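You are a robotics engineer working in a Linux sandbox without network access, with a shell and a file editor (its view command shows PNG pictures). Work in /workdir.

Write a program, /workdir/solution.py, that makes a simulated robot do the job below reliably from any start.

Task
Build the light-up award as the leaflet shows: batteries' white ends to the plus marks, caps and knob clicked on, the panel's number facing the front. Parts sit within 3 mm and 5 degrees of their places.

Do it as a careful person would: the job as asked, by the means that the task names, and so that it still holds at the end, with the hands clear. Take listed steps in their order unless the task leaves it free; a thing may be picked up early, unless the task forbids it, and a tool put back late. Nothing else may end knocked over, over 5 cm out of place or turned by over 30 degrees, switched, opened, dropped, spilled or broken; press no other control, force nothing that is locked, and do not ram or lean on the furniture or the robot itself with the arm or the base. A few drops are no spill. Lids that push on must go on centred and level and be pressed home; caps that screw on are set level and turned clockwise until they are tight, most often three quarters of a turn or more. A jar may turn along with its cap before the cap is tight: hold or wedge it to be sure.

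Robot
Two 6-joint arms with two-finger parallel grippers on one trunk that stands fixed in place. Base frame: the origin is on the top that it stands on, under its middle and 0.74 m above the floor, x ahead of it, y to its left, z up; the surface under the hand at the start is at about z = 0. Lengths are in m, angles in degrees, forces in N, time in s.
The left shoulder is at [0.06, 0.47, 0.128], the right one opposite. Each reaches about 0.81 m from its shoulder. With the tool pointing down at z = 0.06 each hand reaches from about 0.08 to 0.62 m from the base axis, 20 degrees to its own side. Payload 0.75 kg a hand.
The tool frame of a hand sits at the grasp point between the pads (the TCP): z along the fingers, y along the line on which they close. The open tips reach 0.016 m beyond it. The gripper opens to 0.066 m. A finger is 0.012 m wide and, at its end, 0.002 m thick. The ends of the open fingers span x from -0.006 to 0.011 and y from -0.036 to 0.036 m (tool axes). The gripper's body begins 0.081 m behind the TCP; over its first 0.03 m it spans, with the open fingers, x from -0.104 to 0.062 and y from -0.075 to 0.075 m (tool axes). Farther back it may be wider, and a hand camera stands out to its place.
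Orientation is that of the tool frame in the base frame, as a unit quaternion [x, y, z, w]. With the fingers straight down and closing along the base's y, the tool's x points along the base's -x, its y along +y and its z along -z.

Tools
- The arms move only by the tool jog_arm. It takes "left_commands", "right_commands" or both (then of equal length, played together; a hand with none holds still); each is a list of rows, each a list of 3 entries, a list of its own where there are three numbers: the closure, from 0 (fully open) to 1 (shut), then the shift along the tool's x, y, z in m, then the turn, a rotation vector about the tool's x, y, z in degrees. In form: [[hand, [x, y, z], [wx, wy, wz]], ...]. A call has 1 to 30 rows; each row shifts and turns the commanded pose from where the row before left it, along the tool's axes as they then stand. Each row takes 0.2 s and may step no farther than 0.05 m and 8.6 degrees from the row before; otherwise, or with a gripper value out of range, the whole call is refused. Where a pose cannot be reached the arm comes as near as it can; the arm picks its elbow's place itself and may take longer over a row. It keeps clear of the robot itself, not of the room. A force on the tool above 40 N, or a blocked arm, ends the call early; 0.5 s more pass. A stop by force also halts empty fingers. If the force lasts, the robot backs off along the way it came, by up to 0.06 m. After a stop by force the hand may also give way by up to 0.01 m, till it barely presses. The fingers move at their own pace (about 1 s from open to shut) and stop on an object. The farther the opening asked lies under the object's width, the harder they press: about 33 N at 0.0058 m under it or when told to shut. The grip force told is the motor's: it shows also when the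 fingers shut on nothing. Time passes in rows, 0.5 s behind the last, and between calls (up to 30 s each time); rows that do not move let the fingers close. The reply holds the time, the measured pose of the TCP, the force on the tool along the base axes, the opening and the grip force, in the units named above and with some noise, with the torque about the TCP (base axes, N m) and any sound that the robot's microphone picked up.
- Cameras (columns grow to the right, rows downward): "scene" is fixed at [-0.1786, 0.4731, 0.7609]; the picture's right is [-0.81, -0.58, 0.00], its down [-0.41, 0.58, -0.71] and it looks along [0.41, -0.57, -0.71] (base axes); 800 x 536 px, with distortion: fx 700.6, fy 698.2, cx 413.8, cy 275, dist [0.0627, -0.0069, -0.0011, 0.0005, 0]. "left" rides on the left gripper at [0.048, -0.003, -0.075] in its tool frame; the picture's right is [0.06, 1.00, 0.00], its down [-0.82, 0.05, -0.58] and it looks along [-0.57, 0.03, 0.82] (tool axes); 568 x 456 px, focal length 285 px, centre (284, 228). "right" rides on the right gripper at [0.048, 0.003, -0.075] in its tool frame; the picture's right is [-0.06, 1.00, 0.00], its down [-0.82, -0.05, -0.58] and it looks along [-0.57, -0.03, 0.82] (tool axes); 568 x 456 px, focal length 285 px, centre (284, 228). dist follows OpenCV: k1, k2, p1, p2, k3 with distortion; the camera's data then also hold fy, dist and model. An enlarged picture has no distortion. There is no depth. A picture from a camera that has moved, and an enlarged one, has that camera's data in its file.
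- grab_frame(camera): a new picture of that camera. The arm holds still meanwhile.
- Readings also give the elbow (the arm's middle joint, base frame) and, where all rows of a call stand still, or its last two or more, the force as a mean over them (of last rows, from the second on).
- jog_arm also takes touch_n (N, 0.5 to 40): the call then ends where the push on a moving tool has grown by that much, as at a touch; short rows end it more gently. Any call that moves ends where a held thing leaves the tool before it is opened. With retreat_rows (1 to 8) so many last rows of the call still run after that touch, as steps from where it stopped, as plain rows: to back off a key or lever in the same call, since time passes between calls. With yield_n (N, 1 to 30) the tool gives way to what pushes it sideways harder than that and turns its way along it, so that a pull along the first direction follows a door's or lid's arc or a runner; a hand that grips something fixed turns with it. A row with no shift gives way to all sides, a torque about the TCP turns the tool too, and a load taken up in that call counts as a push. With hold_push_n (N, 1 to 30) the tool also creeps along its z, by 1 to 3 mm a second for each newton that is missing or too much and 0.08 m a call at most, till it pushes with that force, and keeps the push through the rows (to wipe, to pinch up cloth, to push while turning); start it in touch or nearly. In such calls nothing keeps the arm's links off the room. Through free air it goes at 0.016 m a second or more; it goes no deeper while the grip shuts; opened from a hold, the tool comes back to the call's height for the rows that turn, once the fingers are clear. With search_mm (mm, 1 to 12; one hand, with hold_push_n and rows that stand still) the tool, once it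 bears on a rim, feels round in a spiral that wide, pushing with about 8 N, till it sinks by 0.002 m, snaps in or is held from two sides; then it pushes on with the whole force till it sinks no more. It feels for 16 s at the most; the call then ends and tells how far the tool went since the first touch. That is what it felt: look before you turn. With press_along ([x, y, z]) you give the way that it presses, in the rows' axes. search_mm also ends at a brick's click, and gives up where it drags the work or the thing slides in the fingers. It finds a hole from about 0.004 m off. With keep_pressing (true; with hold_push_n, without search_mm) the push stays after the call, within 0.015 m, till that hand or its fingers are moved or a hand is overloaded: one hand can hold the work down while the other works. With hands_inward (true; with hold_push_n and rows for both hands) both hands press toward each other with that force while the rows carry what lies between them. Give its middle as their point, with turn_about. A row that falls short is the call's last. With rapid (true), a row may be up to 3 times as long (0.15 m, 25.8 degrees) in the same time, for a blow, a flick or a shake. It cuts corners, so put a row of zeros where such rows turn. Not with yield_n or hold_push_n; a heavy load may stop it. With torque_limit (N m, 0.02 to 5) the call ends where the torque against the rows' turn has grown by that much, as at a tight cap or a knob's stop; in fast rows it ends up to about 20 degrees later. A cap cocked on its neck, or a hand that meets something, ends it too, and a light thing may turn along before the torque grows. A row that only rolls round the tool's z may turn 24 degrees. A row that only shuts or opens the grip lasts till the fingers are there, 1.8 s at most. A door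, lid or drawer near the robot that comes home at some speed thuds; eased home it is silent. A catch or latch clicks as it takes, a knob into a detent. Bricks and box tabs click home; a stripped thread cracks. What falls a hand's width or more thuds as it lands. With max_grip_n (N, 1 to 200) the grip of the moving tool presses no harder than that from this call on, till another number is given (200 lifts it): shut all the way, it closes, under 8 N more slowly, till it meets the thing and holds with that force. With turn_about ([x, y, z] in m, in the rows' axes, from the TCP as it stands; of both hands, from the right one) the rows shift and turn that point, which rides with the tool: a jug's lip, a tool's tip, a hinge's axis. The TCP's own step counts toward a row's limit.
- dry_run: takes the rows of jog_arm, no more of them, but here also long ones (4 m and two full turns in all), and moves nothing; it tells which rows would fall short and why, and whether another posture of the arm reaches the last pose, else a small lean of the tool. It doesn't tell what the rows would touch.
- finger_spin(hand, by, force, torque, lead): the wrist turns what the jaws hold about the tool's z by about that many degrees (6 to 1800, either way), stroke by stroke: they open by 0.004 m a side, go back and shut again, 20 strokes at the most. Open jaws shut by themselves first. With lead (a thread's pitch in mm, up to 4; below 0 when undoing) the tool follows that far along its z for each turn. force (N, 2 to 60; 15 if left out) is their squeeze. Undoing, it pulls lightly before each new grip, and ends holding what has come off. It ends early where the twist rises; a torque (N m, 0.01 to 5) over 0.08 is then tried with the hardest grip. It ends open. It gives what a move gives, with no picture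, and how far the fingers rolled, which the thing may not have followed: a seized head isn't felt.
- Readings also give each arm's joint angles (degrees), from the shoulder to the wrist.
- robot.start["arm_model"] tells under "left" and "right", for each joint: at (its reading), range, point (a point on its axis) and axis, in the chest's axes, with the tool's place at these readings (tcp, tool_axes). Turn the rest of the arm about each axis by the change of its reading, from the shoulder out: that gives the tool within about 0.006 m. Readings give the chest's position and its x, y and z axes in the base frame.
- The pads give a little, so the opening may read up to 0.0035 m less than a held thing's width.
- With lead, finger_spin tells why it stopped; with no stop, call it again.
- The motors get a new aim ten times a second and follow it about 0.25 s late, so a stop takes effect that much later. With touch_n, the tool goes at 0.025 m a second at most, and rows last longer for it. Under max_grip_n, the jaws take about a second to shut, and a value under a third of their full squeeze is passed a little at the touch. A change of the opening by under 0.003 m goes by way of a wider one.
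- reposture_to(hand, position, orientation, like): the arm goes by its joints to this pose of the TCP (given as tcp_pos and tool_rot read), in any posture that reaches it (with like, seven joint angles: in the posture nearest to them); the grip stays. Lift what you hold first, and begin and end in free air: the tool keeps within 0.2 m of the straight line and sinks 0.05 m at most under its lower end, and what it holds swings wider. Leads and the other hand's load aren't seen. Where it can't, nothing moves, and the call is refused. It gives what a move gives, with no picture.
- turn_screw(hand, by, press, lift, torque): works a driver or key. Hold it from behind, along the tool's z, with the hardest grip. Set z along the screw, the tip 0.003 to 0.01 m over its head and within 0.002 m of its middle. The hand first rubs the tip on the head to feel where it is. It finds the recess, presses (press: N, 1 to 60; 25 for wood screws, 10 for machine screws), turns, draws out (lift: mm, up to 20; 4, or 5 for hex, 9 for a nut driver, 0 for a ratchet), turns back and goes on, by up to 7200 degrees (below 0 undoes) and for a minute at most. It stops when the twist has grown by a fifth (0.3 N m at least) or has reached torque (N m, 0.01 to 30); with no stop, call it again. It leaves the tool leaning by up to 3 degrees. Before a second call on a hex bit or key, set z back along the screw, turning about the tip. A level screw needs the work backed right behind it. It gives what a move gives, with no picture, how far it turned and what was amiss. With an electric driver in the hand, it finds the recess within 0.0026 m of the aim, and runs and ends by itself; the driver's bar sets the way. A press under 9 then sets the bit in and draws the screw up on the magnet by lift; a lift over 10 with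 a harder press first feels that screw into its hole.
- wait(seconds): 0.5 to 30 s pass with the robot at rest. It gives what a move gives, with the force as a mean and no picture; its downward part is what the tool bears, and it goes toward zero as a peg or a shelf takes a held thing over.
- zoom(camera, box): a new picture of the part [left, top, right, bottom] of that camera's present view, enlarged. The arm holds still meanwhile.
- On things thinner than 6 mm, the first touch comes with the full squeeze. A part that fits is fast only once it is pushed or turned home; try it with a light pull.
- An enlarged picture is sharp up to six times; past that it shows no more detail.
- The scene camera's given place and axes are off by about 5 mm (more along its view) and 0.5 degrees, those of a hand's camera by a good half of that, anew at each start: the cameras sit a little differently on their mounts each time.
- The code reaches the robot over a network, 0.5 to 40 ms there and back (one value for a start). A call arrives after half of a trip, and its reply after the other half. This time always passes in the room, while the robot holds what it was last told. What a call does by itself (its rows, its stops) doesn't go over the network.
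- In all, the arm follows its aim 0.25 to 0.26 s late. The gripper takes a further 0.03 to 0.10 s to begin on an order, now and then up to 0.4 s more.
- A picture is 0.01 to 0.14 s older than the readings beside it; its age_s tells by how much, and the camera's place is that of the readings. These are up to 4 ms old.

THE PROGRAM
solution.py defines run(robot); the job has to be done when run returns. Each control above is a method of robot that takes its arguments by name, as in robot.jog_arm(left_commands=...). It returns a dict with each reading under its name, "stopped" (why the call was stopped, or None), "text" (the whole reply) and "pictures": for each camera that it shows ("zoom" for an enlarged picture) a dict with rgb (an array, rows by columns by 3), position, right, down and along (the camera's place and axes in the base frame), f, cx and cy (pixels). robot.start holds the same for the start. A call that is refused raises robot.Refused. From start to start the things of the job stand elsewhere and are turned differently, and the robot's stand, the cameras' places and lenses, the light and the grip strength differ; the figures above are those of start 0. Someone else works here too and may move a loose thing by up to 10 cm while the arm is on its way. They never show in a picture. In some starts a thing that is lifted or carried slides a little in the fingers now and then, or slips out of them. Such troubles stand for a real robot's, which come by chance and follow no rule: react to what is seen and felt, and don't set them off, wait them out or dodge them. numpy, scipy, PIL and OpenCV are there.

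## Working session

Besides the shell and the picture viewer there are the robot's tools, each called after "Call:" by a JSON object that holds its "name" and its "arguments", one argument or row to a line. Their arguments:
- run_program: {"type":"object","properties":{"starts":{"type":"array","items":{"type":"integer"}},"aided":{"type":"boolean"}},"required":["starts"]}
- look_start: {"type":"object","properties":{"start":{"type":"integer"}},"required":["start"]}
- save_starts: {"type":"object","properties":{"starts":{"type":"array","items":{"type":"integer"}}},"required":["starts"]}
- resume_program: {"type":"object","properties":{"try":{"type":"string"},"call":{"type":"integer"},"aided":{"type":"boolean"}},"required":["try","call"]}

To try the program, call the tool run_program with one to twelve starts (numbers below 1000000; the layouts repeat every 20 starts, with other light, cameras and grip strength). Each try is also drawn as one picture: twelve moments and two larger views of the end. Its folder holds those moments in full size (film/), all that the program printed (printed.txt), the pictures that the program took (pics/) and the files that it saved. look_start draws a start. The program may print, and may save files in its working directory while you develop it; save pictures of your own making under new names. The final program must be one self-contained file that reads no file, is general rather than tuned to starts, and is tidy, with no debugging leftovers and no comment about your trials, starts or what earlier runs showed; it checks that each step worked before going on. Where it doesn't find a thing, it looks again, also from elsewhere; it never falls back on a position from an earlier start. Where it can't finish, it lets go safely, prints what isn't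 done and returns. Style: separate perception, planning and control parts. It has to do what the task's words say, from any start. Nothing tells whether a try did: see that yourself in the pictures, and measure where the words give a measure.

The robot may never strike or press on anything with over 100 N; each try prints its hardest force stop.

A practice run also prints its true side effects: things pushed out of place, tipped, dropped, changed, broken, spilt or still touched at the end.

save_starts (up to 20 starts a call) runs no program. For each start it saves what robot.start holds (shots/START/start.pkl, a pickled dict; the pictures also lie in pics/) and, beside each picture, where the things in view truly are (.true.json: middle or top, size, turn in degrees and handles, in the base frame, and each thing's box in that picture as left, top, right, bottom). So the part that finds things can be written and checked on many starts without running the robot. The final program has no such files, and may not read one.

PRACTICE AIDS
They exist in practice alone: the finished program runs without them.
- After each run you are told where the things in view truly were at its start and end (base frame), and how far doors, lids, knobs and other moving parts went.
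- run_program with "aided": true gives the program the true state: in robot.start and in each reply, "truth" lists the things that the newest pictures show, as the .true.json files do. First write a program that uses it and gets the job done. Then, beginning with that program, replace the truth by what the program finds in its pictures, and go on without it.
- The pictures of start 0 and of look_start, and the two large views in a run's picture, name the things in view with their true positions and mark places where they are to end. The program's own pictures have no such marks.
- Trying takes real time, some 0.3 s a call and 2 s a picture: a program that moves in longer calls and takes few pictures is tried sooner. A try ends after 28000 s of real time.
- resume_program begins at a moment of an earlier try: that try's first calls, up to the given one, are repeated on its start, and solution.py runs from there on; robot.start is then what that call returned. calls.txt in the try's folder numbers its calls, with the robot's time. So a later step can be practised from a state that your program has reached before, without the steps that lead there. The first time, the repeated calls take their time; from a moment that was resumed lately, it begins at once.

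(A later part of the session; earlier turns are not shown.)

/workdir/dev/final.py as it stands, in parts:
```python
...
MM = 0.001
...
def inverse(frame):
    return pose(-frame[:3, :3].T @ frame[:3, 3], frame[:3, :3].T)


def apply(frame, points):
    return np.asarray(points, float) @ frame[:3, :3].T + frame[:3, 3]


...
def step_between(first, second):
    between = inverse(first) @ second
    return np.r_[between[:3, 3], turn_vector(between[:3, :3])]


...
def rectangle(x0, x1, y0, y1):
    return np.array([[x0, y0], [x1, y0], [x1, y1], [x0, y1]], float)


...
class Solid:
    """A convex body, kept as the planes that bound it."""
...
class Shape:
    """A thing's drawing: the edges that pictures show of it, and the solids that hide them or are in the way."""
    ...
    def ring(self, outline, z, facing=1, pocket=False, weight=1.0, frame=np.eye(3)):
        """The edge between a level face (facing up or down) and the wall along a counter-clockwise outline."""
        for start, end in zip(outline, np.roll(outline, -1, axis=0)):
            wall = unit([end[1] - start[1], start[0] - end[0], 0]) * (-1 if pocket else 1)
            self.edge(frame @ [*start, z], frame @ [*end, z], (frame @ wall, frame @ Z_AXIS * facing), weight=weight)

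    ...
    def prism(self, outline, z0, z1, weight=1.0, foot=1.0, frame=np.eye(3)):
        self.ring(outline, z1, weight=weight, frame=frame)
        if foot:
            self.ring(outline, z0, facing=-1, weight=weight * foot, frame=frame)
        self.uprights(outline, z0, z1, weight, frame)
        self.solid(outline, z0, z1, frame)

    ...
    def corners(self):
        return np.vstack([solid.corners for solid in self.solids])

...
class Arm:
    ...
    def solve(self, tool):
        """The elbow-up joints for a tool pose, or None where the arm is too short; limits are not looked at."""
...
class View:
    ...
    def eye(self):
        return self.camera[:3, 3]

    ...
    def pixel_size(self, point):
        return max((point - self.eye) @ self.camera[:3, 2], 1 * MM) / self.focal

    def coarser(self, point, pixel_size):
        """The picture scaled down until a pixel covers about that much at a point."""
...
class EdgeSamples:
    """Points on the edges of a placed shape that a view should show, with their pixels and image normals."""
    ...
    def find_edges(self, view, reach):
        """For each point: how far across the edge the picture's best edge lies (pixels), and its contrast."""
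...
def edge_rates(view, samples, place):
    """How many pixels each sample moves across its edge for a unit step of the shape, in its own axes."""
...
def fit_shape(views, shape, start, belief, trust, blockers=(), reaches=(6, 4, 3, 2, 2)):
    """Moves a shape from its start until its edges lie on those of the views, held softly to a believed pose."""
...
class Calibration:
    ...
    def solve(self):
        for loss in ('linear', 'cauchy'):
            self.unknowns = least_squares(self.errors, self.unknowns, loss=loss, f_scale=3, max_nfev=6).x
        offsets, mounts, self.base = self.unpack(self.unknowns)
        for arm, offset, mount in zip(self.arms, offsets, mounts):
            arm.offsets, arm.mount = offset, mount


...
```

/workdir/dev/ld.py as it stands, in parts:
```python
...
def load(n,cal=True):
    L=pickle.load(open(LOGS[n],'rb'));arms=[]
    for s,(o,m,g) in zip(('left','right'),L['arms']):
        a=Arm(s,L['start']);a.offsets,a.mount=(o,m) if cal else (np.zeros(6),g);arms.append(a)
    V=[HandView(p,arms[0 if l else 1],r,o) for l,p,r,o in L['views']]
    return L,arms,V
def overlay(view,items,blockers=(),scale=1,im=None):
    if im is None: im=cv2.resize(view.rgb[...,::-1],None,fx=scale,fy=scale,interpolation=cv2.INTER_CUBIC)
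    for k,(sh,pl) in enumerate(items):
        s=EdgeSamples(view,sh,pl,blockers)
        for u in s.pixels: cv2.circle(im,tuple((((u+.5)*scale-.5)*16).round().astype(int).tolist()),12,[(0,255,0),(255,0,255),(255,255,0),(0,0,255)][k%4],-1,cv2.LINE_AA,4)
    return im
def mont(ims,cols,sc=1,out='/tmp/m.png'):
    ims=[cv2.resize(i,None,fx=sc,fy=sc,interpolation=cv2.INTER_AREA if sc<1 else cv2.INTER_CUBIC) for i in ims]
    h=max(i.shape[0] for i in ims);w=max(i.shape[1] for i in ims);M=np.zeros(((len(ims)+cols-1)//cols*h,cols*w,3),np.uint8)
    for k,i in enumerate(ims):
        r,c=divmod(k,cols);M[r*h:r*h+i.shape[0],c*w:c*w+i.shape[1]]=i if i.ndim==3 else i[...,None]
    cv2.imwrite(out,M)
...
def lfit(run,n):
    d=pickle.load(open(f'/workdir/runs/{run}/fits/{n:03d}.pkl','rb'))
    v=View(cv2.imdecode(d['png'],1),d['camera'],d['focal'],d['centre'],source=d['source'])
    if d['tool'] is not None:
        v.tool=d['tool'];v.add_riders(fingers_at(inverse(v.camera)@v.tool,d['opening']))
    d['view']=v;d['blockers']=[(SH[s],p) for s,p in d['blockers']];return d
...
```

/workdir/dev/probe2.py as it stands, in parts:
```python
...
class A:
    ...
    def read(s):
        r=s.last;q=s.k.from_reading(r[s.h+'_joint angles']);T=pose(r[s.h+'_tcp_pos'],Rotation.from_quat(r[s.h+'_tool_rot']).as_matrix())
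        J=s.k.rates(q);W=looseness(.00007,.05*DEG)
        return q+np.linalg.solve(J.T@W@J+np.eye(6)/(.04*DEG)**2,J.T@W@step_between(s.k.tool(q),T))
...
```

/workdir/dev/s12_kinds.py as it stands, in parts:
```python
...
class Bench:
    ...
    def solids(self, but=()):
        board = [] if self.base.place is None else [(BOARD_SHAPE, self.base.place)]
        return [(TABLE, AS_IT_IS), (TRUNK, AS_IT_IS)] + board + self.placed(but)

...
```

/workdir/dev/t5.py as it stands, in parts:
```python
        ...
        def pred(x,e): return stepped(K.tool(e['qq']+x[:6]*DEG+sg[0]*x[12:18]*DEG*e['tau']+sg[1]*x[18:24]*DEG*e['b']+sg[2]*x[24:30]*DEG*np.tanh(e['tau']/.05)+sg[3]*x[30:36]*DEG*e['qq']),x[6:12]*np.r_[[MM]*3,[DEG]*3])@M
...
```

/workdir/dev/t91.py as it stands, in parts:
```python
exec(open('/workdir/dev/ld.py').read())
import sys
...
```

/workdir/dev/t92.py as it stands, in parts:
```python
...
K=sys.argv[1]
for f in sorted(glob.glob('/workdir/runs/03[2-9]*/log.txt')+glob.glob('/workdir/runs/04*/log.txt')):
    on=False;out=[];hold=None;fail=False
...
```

View /tmp/m.png

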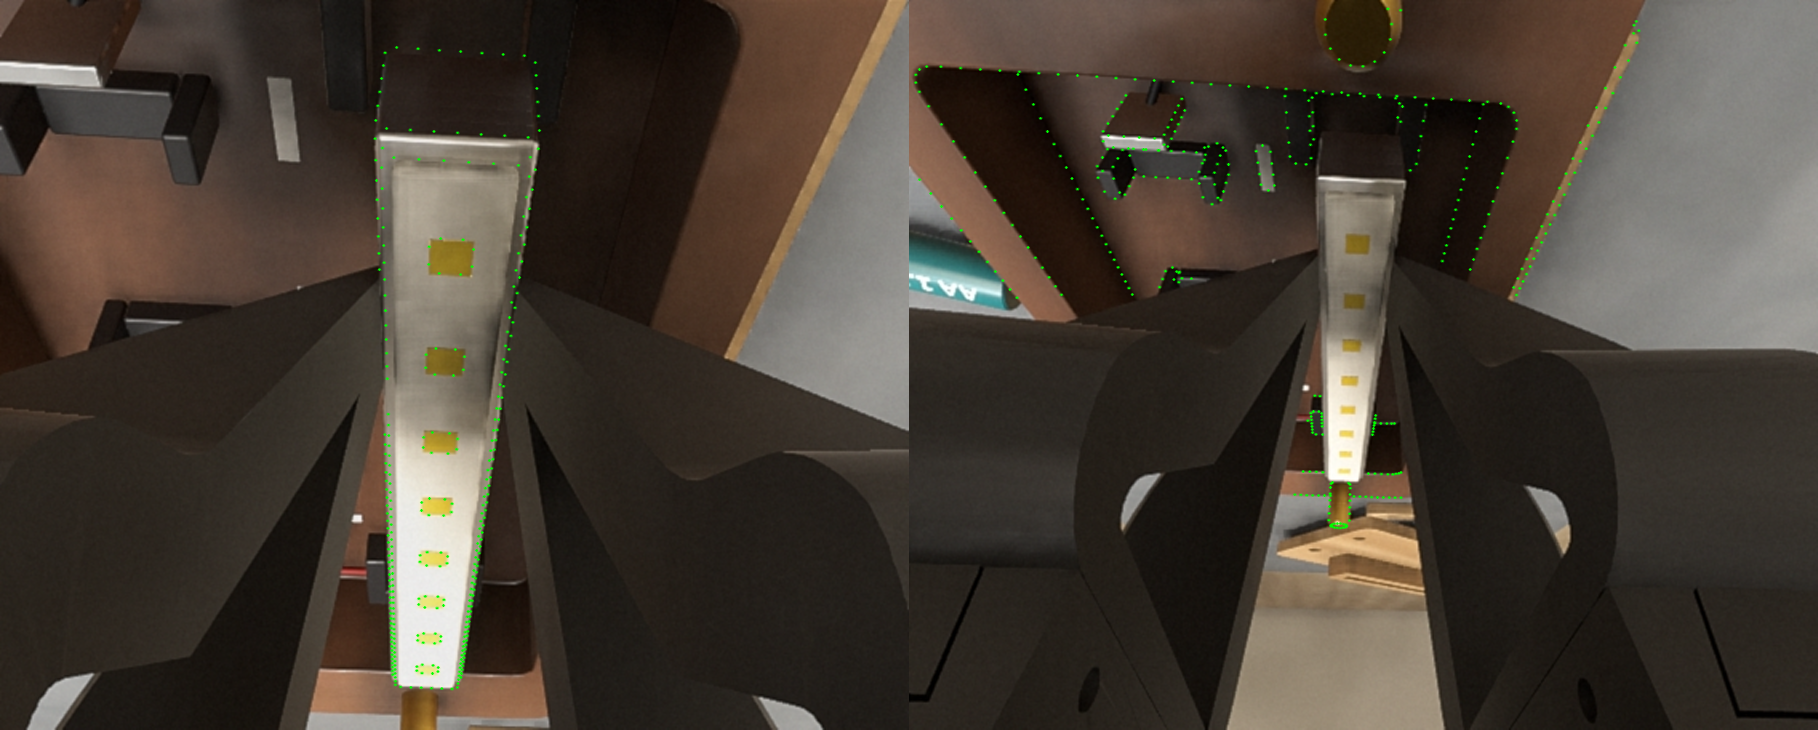

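```bash
cd /workdir/dev; python - <<'E'
import json
for c in('scene','left','right'):
  j=json.load(open(f'/workdir/shots/0/pics/000_{c}.true.json'));j=j if isinstance(j,list) else j.get('things',j.get('truth'))
  if c=='scene': print([(t['name'],t['size']) for t in j])
E
cat > refine.py <<'E'
exec(open('/workdir/dev/ld.py').read())
import re,sys
def gather(name,minsup,limit,pred=lambda l:True):
    out=[]
    for f in sorted(glob.glob('/workdir/runs/03[2-9]*/log.txt')+glob.glob('/workdir/runs/04*/log.txt')):
        c=[int(m[1]) for m in re.finditer(r'fit#(\d+) %s sup ([\d.]+) n (\d+)'%name,open(f).read()) if float(m[2])>minsup and pred(int(m[3]))]
        out+=[(f.split('/')[3],n) for n in c]
    rng=np.random.default_rng(0);return [out[i] for i in sorted(rng.permutation(len(out))[:limit])]
def refine(draw,P,items,rounds=5,prior=1.0):
    names=list(P);p=np.array([P[k] for k in names],float);p0=p.copy();D=[]
    for it in items:
        d=lfit(*it);v=d['view'];sh0=draw(**P);mid=apply(d['place'],sh0.corners().mean(0));d['v']=v.coarser(mid,max(.4*sh0.spacing*MM,v.pixel_size(mid))/3);d['view']=None;d['png']=None;D.append(d)
    for r in range(rounds):
        sh=draw(**dict(zip(names,p)));dP=[]
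        for i in range(len(p)):
            for e in(1e-3,-1e-3):
                s2=draw(**dict(zip(names,p+e*np.eye(len(p))[i])))
                if len(s2.edges)==len(sh.edges): dP.append((s2.edges[:,:3]-sh.edges[:,:3])/e);break
        dP=np.array(dP);key={tuple(x):i for i,x in enumerate(sh.edges[:,:3])}
        H=np.eye(len(p))/prior**2;g=(p0-p)/prior**2;sup=[];mv=[]
        for d in D:
            v=d['v'];f=fit_shape([v],sh,d.get('cur',d['place']),d['guess'],d['trust']/4,d['blockers'],(5,4,3));d['cur']=f.place;sup.append(f.support);mv.append(step_between(d['place'],f.place)[:3]/MM)
            s=EdgeSamples(v,sh,f.place,d['blockers'])
            if len(s.points)<10: continue
            reach=6 if r<2 else 4
            miss,con=s.find_edges(v,reach)[:2];J=edge_rates(v,s,f.place);idx=[key[tuple(x)] for x in s.points]
            K=np.einsum('nk,pnk->np',J[:,:3],dP[:,idx])
            w=s.weights*np.minimum(con/.18,1)/(1+(miss/(.5*reach))**2)**2
            A=np.c_[J,K];N=A.T@(A*w[:,None]);b=A.T@(w*miss);N[:6,:6]+=d['trust']/4
            Ni=np.linalg.inv(N[:6,:6]);H+=N[6:,6:]-N[6:,:6]@Ni@N[:6,6:];g+=b[6:]-N[6:,:6]@Ni@b[:6]
        p=p+np.linalg.solve(H,g)*1.3
        print('sup %.3f'%np.mean(sup),'moved',np.median(mv,0),np.abs(mv).mean(0),' '.join('%s %.2f'%x for x in zip(names,p)),flush=True)
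    return dict(zip(names,p)),D
E
cat > t93.py <<'E'
exec(open('refine.py').read())
def draw(w,z0,z1,w2,l2,z2,z3,pitch,lx,ly,level):
    shape = Shape(2)
    shape.prism(rectangle(-w, w, -59.8, 59.8), z0, z1, weight=0.6, foot=0.5)
    shape.prism(rectangle(-w2, w2, -l2, l2), z2, z3, weight=0.6, foot=0)
    for y in np.arange(-3.5, 4) * pitch:
        shape.ring(rectangle(-lx, lx, y - ly, y + ly), level, weight=1.5)
    shape.solids[1]=Solid([np.r_[x,y,z]*MM for x,y in rectangle(-w2,w2,-l2,l2) for z in(z2,min(z3,level))])
    return shape
P,D=refine(draw,dict(w=6.8,z0=.6,z1=13.4,w2=6.1,l2=58.8,z2=13.4,z3=15.85,pitch=14,lx=2,ly=2,level=15.9),gather('bar',.8,70,lambda n:n>200),7)
ims=[]
for d in [d for d in D if d['v'].focal>450][::3][:6]: ims.append(overlay(d['v'],[(draw(**P),d['cur'])],d['blockers'],1.2))
mont(ims,3)
E
python t93.py
```

```text
[('led bar', [0.12, 0.014, 0.016]), ('slotted cover', [0.19, 0.102, 0.022]), ('engraved panel', [0.1, 0.006, 0.134]), ('teal battery', [0.05, 0.014, 0.014]), ('teal battery', [0.05, 0.014, 0.014]), ('dome cap', [0.019, 0.018, 0.014]), ('dome cap', [0.019, 0.018, 0.014]), ('dimmer knob', [0.023, 0.022, 0.016]), ('light base', [0.19, 0.102, 0.045]), ('light kit board', [0.84, 0.32, 0.037]), ('light-up award leaflet', [0.42, 0.193, 0.265])]
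sup 0.738 moved [-0.03 -0.01  0.01] [0.07 0.06 0.07] w 6.84 z0 -0.04 z1 13.56 w2 6.60 l2 58.65 z2 13.40 z3 15.27 pitch 13.99 lx 2.01 ly 2.06 level 15.81
sup 0.902 moved [ 0.    0.18 -0.16] [0.1  0.41 0.35] w 6.83 z0 0.27 z1 13.73 w2 6.70 l2 58.59 z2 13.40 z3 15.25 pitch 13.99 lx 2.01 ly 2.05 level 15.90
sup 0.907 moved [-0.01  0.32 -0.36] [0.11 0.56 0.57] w 6.84 z0 0.42 z1 13.84 w2 6.72 l2 58.48 z2 13.40 z3 15.29 pitch 13.99 lx 2.01 ly 2.05 level 15.96
sup 0.908 moved [ 0.01  0.37 -0.47] [0.11 0.61 0.69] w 6.84 z0 0.46 z1 13.87 w2 6.72 l2 58.42 z2 13.40 z3 15.30 pitch 13.99 lx 2.01 ly 2.05 level 15.98
sup 0.908 moved [ 0.01  0.37 -0.51] [0.11 0.61 0.72] w 6.84 z0 0.48 z1 13.89 w2 6.72 l2 58.39 z2 13.40 z3 15.31 pitch 13.98 lx 2.01 ly 2.05 level 15.99
sup 0.908 moved [ 0.01  0.36 -0.5 ] [0.11 0.61 0.72] w 6.84 z0 0.48 z1 13.88 w2 6.72 l2 58.38 z2 13.40 z3 15.30 pitch 13.98 lx 2.01 ly 2.05 level 15.98
sup 0.908 moved [ 0.01  0.36 -0.5 ] [0.11 0.61 0.71] w 6.84 z0 0.48 z1 13.88 w2 6.72 l2 58.37 z2 13.40 z3 15.30 pitch 13.98 lx 2.01 ly 2.05 level 15.98
```

View /tmp/m.png

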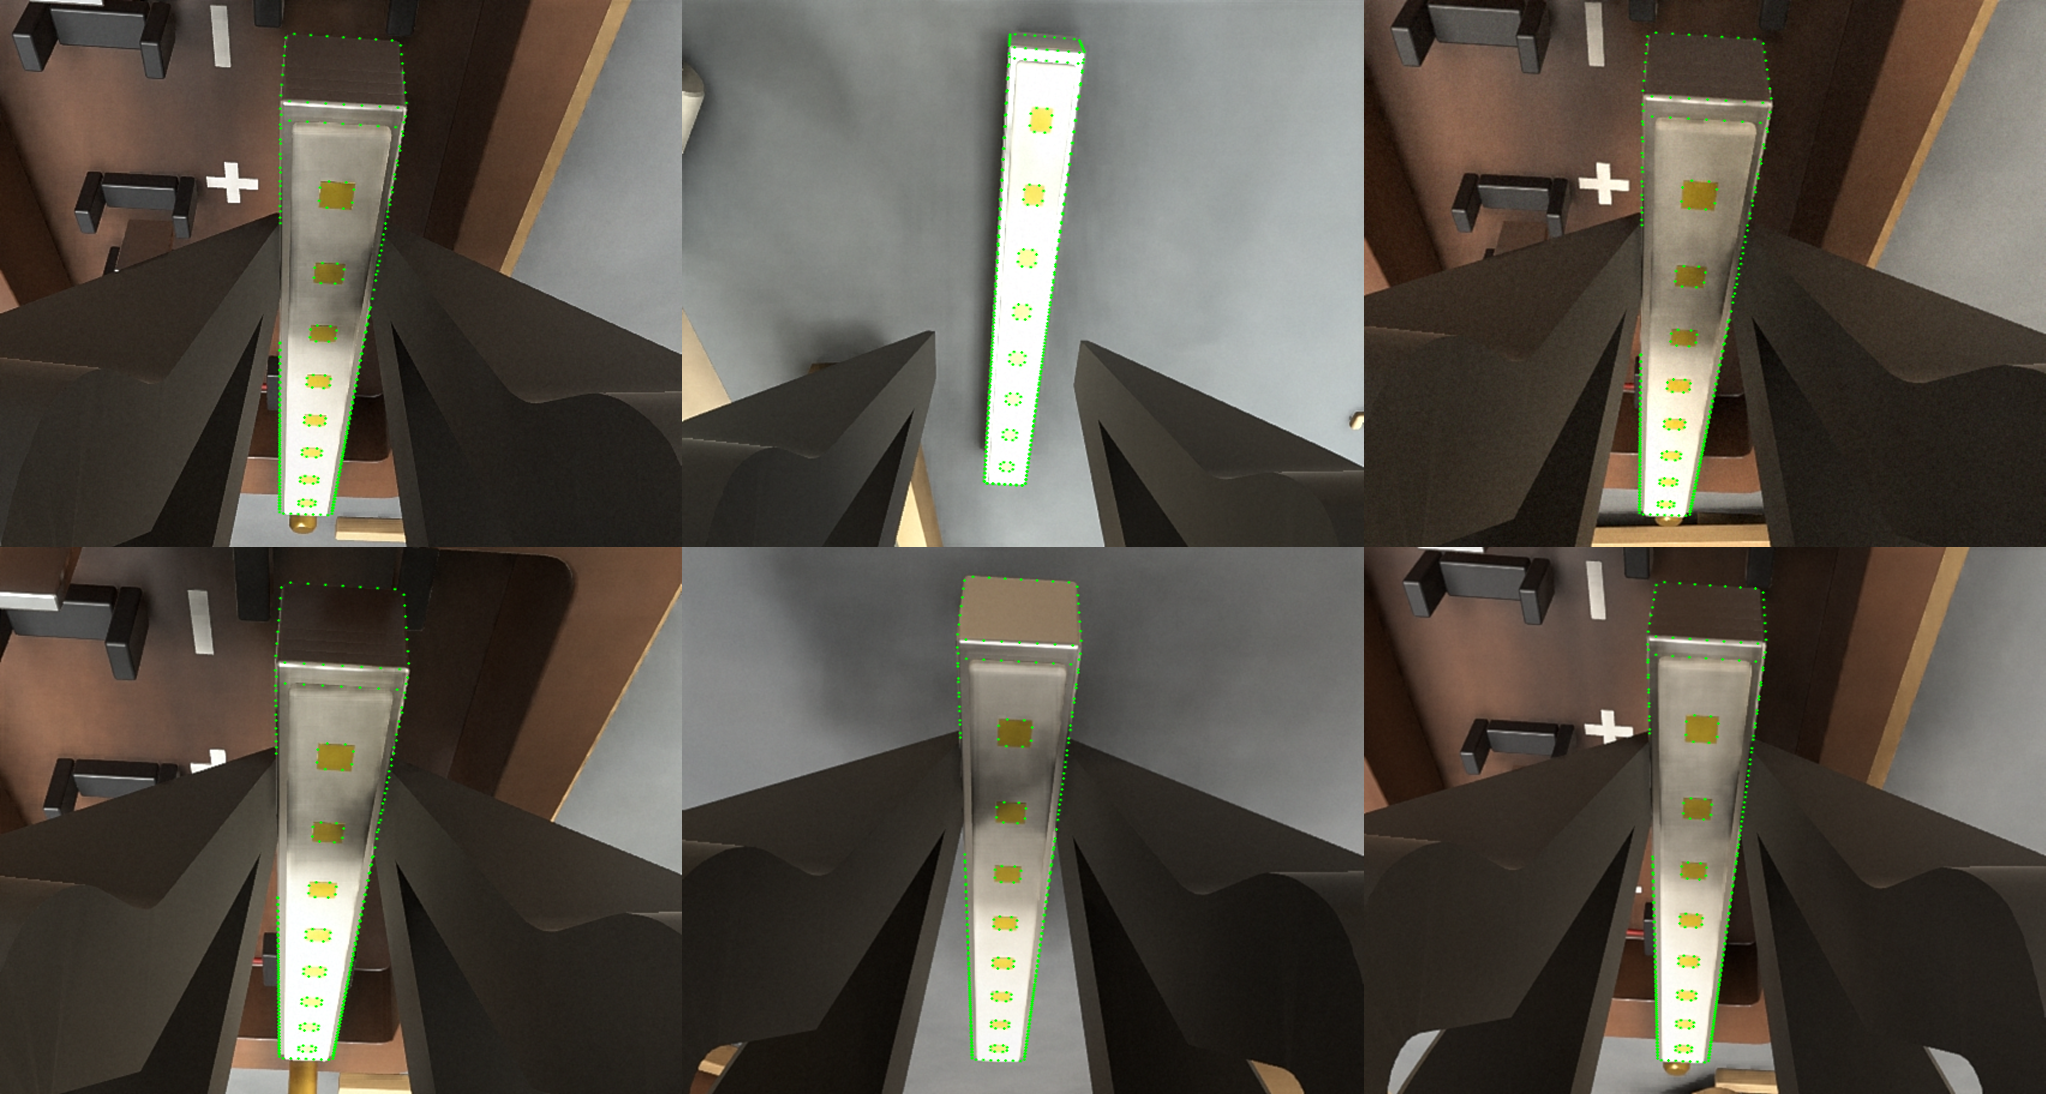

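```bash
cd /workdir/dev; cat > t93.py <<'E'
exec(open('refine.py').read())
def draw(w,z0,z1,w2,l2,z3,pitch,lx,level):
    shape = Shape(2)
    shape.prism(rectangle(-w, w, -59.8, 59.8), z0, z1, weight=0.8, foot=0.5)
    shape.prism(rectangle(-w2, w2, -l2, l2), 14, z3, weight=0.25, foot=0)
    for y in np.arange(-3.5, 4) * pitch:
        shape.ring(rectangle(-lx, lx, y - lx, y + lx), level, weight=1.5)
    return shape
P,D=refine(draw,dict(w=6.85,z0=.3,z1=13.8,w2=4.9,l2=57.9,z3=15.7,pitch=14,lx=2,level=16),gather('bar',.8,70,lambda n:n>200),7)
ims=[]
for d in [d for d in D if d['v'].focal>450][::3][:3]: ims.append(overlay(d['v'],[(draw(**P),d['cur'])],d['blockers'],1.2)[:,200:480])
mont(ims,3,1.5)
for d in D:
    h=inverse(d['tool'])@d['cur'];s=np.sign(h[0,1]);m=step_between(d['place'],d['cur'])
    print('%.0f,%.0f:%.1f/%.1f'%(h[0,3]/MM,h[2,3]/MM,m[1]*s/MM,m[2]/MM),end='  ')
E
python t93.py
```

```text
sup 0.833 moved [ 0.02  0.37 -0.48] [0.11 0.56 0.68] w 6.83 z0 0.45 z1 13.86 w2 5.43 l2 58.05 z3 15.63 pitch 13.98 lx 2.03 level 15.94
sup 0.884 moved [-0.01  0.39 -0.47] [0.13 0.58 0.63] w 6.84 z0 0.36 z1 13.82 w2 5.48 l2 58.05 z3 15.55 pitch 13.98 lx 2.03 level 15.94
sup 0.883 moved [-0.    0.42 -0.5 ] [0.12 0.62 0.66] w 6.84 z0 0.42 z1 13.84 w2 5.42 l2 58.06 z3 15.60 pitch 13.98 lx 2.03 level 15.93
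sup 0.885 moved [-0.    0.43 -0.53] [0.12 0.61 0.67] w 6.84 z0 0.43 z1 13.83 w2 5.41 l2 58.06 z3 15.60 pitch 13.98 lx 2.03 level 15.92
sup 0.885 moved [-0.    0.42 -0.51] [0.13 0.6  0.65] w 6.84 z0 0.43 z1 13.82 w2 5.41 l2 58.06 z3 15.59 pitch 13.98 lx 2.03 level 15.92
sup 0.885 moved [-0.01  0.42 -0.5 ] [0.13 0.6  0.65] w 6.84 z0 0.43 z1 13.82 w2 5.41 l2 58.06 z3 15.59 pitch 13.98 lx 2.03 level 15.91
sup 0.885 moved [-0.01  0.42 -0.5 ] [0.13 0.6  0.64] w 6.84 z0 0.43 z1 13.82 w2 5.41 l2 58.06 z3 15.59 pitch 13.98 lx 2.03 level 15.91
-11,58:-0.1/-0.2  -11,54:-1.1/-1.8  -23,33:-0.5/-0.3  2,88:-0.4/-0.8  3,87:-0.5/-1.0  -12,56:-0.2/-0.3  3,86:-1.3/-2.4  4,86:-1.9/-3.6  -11,54:-0.2/-0.4  -11,54:-1.6/-2.4  -7,20:-0.0/-0.1  -27,33:-0.6/-0.3  -27,33:-1.2/-0.6  -4,63:-0.5/-0.7  -7,58:-0.1/-0.3  -8,21:-0.0/-0.1  -11,47:-0.2/-0.3  -15,25:-0.5/-0.5  -18,6:-0.1/-0.1  -7,55:-0.5/-0.8  -25,33:-0.5/-0.3  -26,32:-1.4/-0.3  -15,72:-0.8/-0.7  6,91:-0.3/-0.5  -11,19:0.0/0.0  -10,19:-0.1/-0.1  -8,20:-0.1/-0.1  -22,31:-0.4/-0.2  -6,57:-0.4/-0.6  -9,20:-0.1/-0.2  -10,18:-1.0/-1.2  -9,65:-0.5/-0.4  -15,56:-0.7/-1.4  -9,56:-0.3/-0.2  -7,19:-0.1/-0.1  -7,19:-0.1/-0.2  -7,19:-0.1/-0.2  -5,55:-0.3/-0.6  4,89:-0.3/-0.6  -24,34:-0.6/-0.3  -24,34:-1.2/-0.6  -25,32:-0.9/-0.5  -9,21:-0.1/-0.1  -9,21:-0.1/-0.2  -10,21:-1.0/-1.1  -12,56:-2.3/-3.4  -10,63:-0.1/-0.2  -28,30:-1.0/-0.7  -27,32:-0.5/-0.3  -27,32:-1.0/-0.6  -27,32:-1.3/-0.8  -28,30:-0.9/-0.6  -29,29:-1.5/-1.0  -7,71:-0.5/-0.4  -23,33:-1.1/-0.7  -16,61:-0.4/-0.3  -16,61:-0.6/-0.5  -8,23:-0.2/-0.2  -19,69:-0.6/-0.7  -27,27:-0.7/-0.5  -22,63:-1.1/-1.2  -16,63:-1.0/-0.8  -16,62:-1.2/-0.9  3,87:-0.5/-1.1  4,56:-1.2/-1.1  -10,21:-0.1/-0.1  -10,23:-0.1/-0.1  -10,22:-0.2/-0.2  -10,60:-0.4/-0.5  -10,69:-0.6/-0.5  
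```

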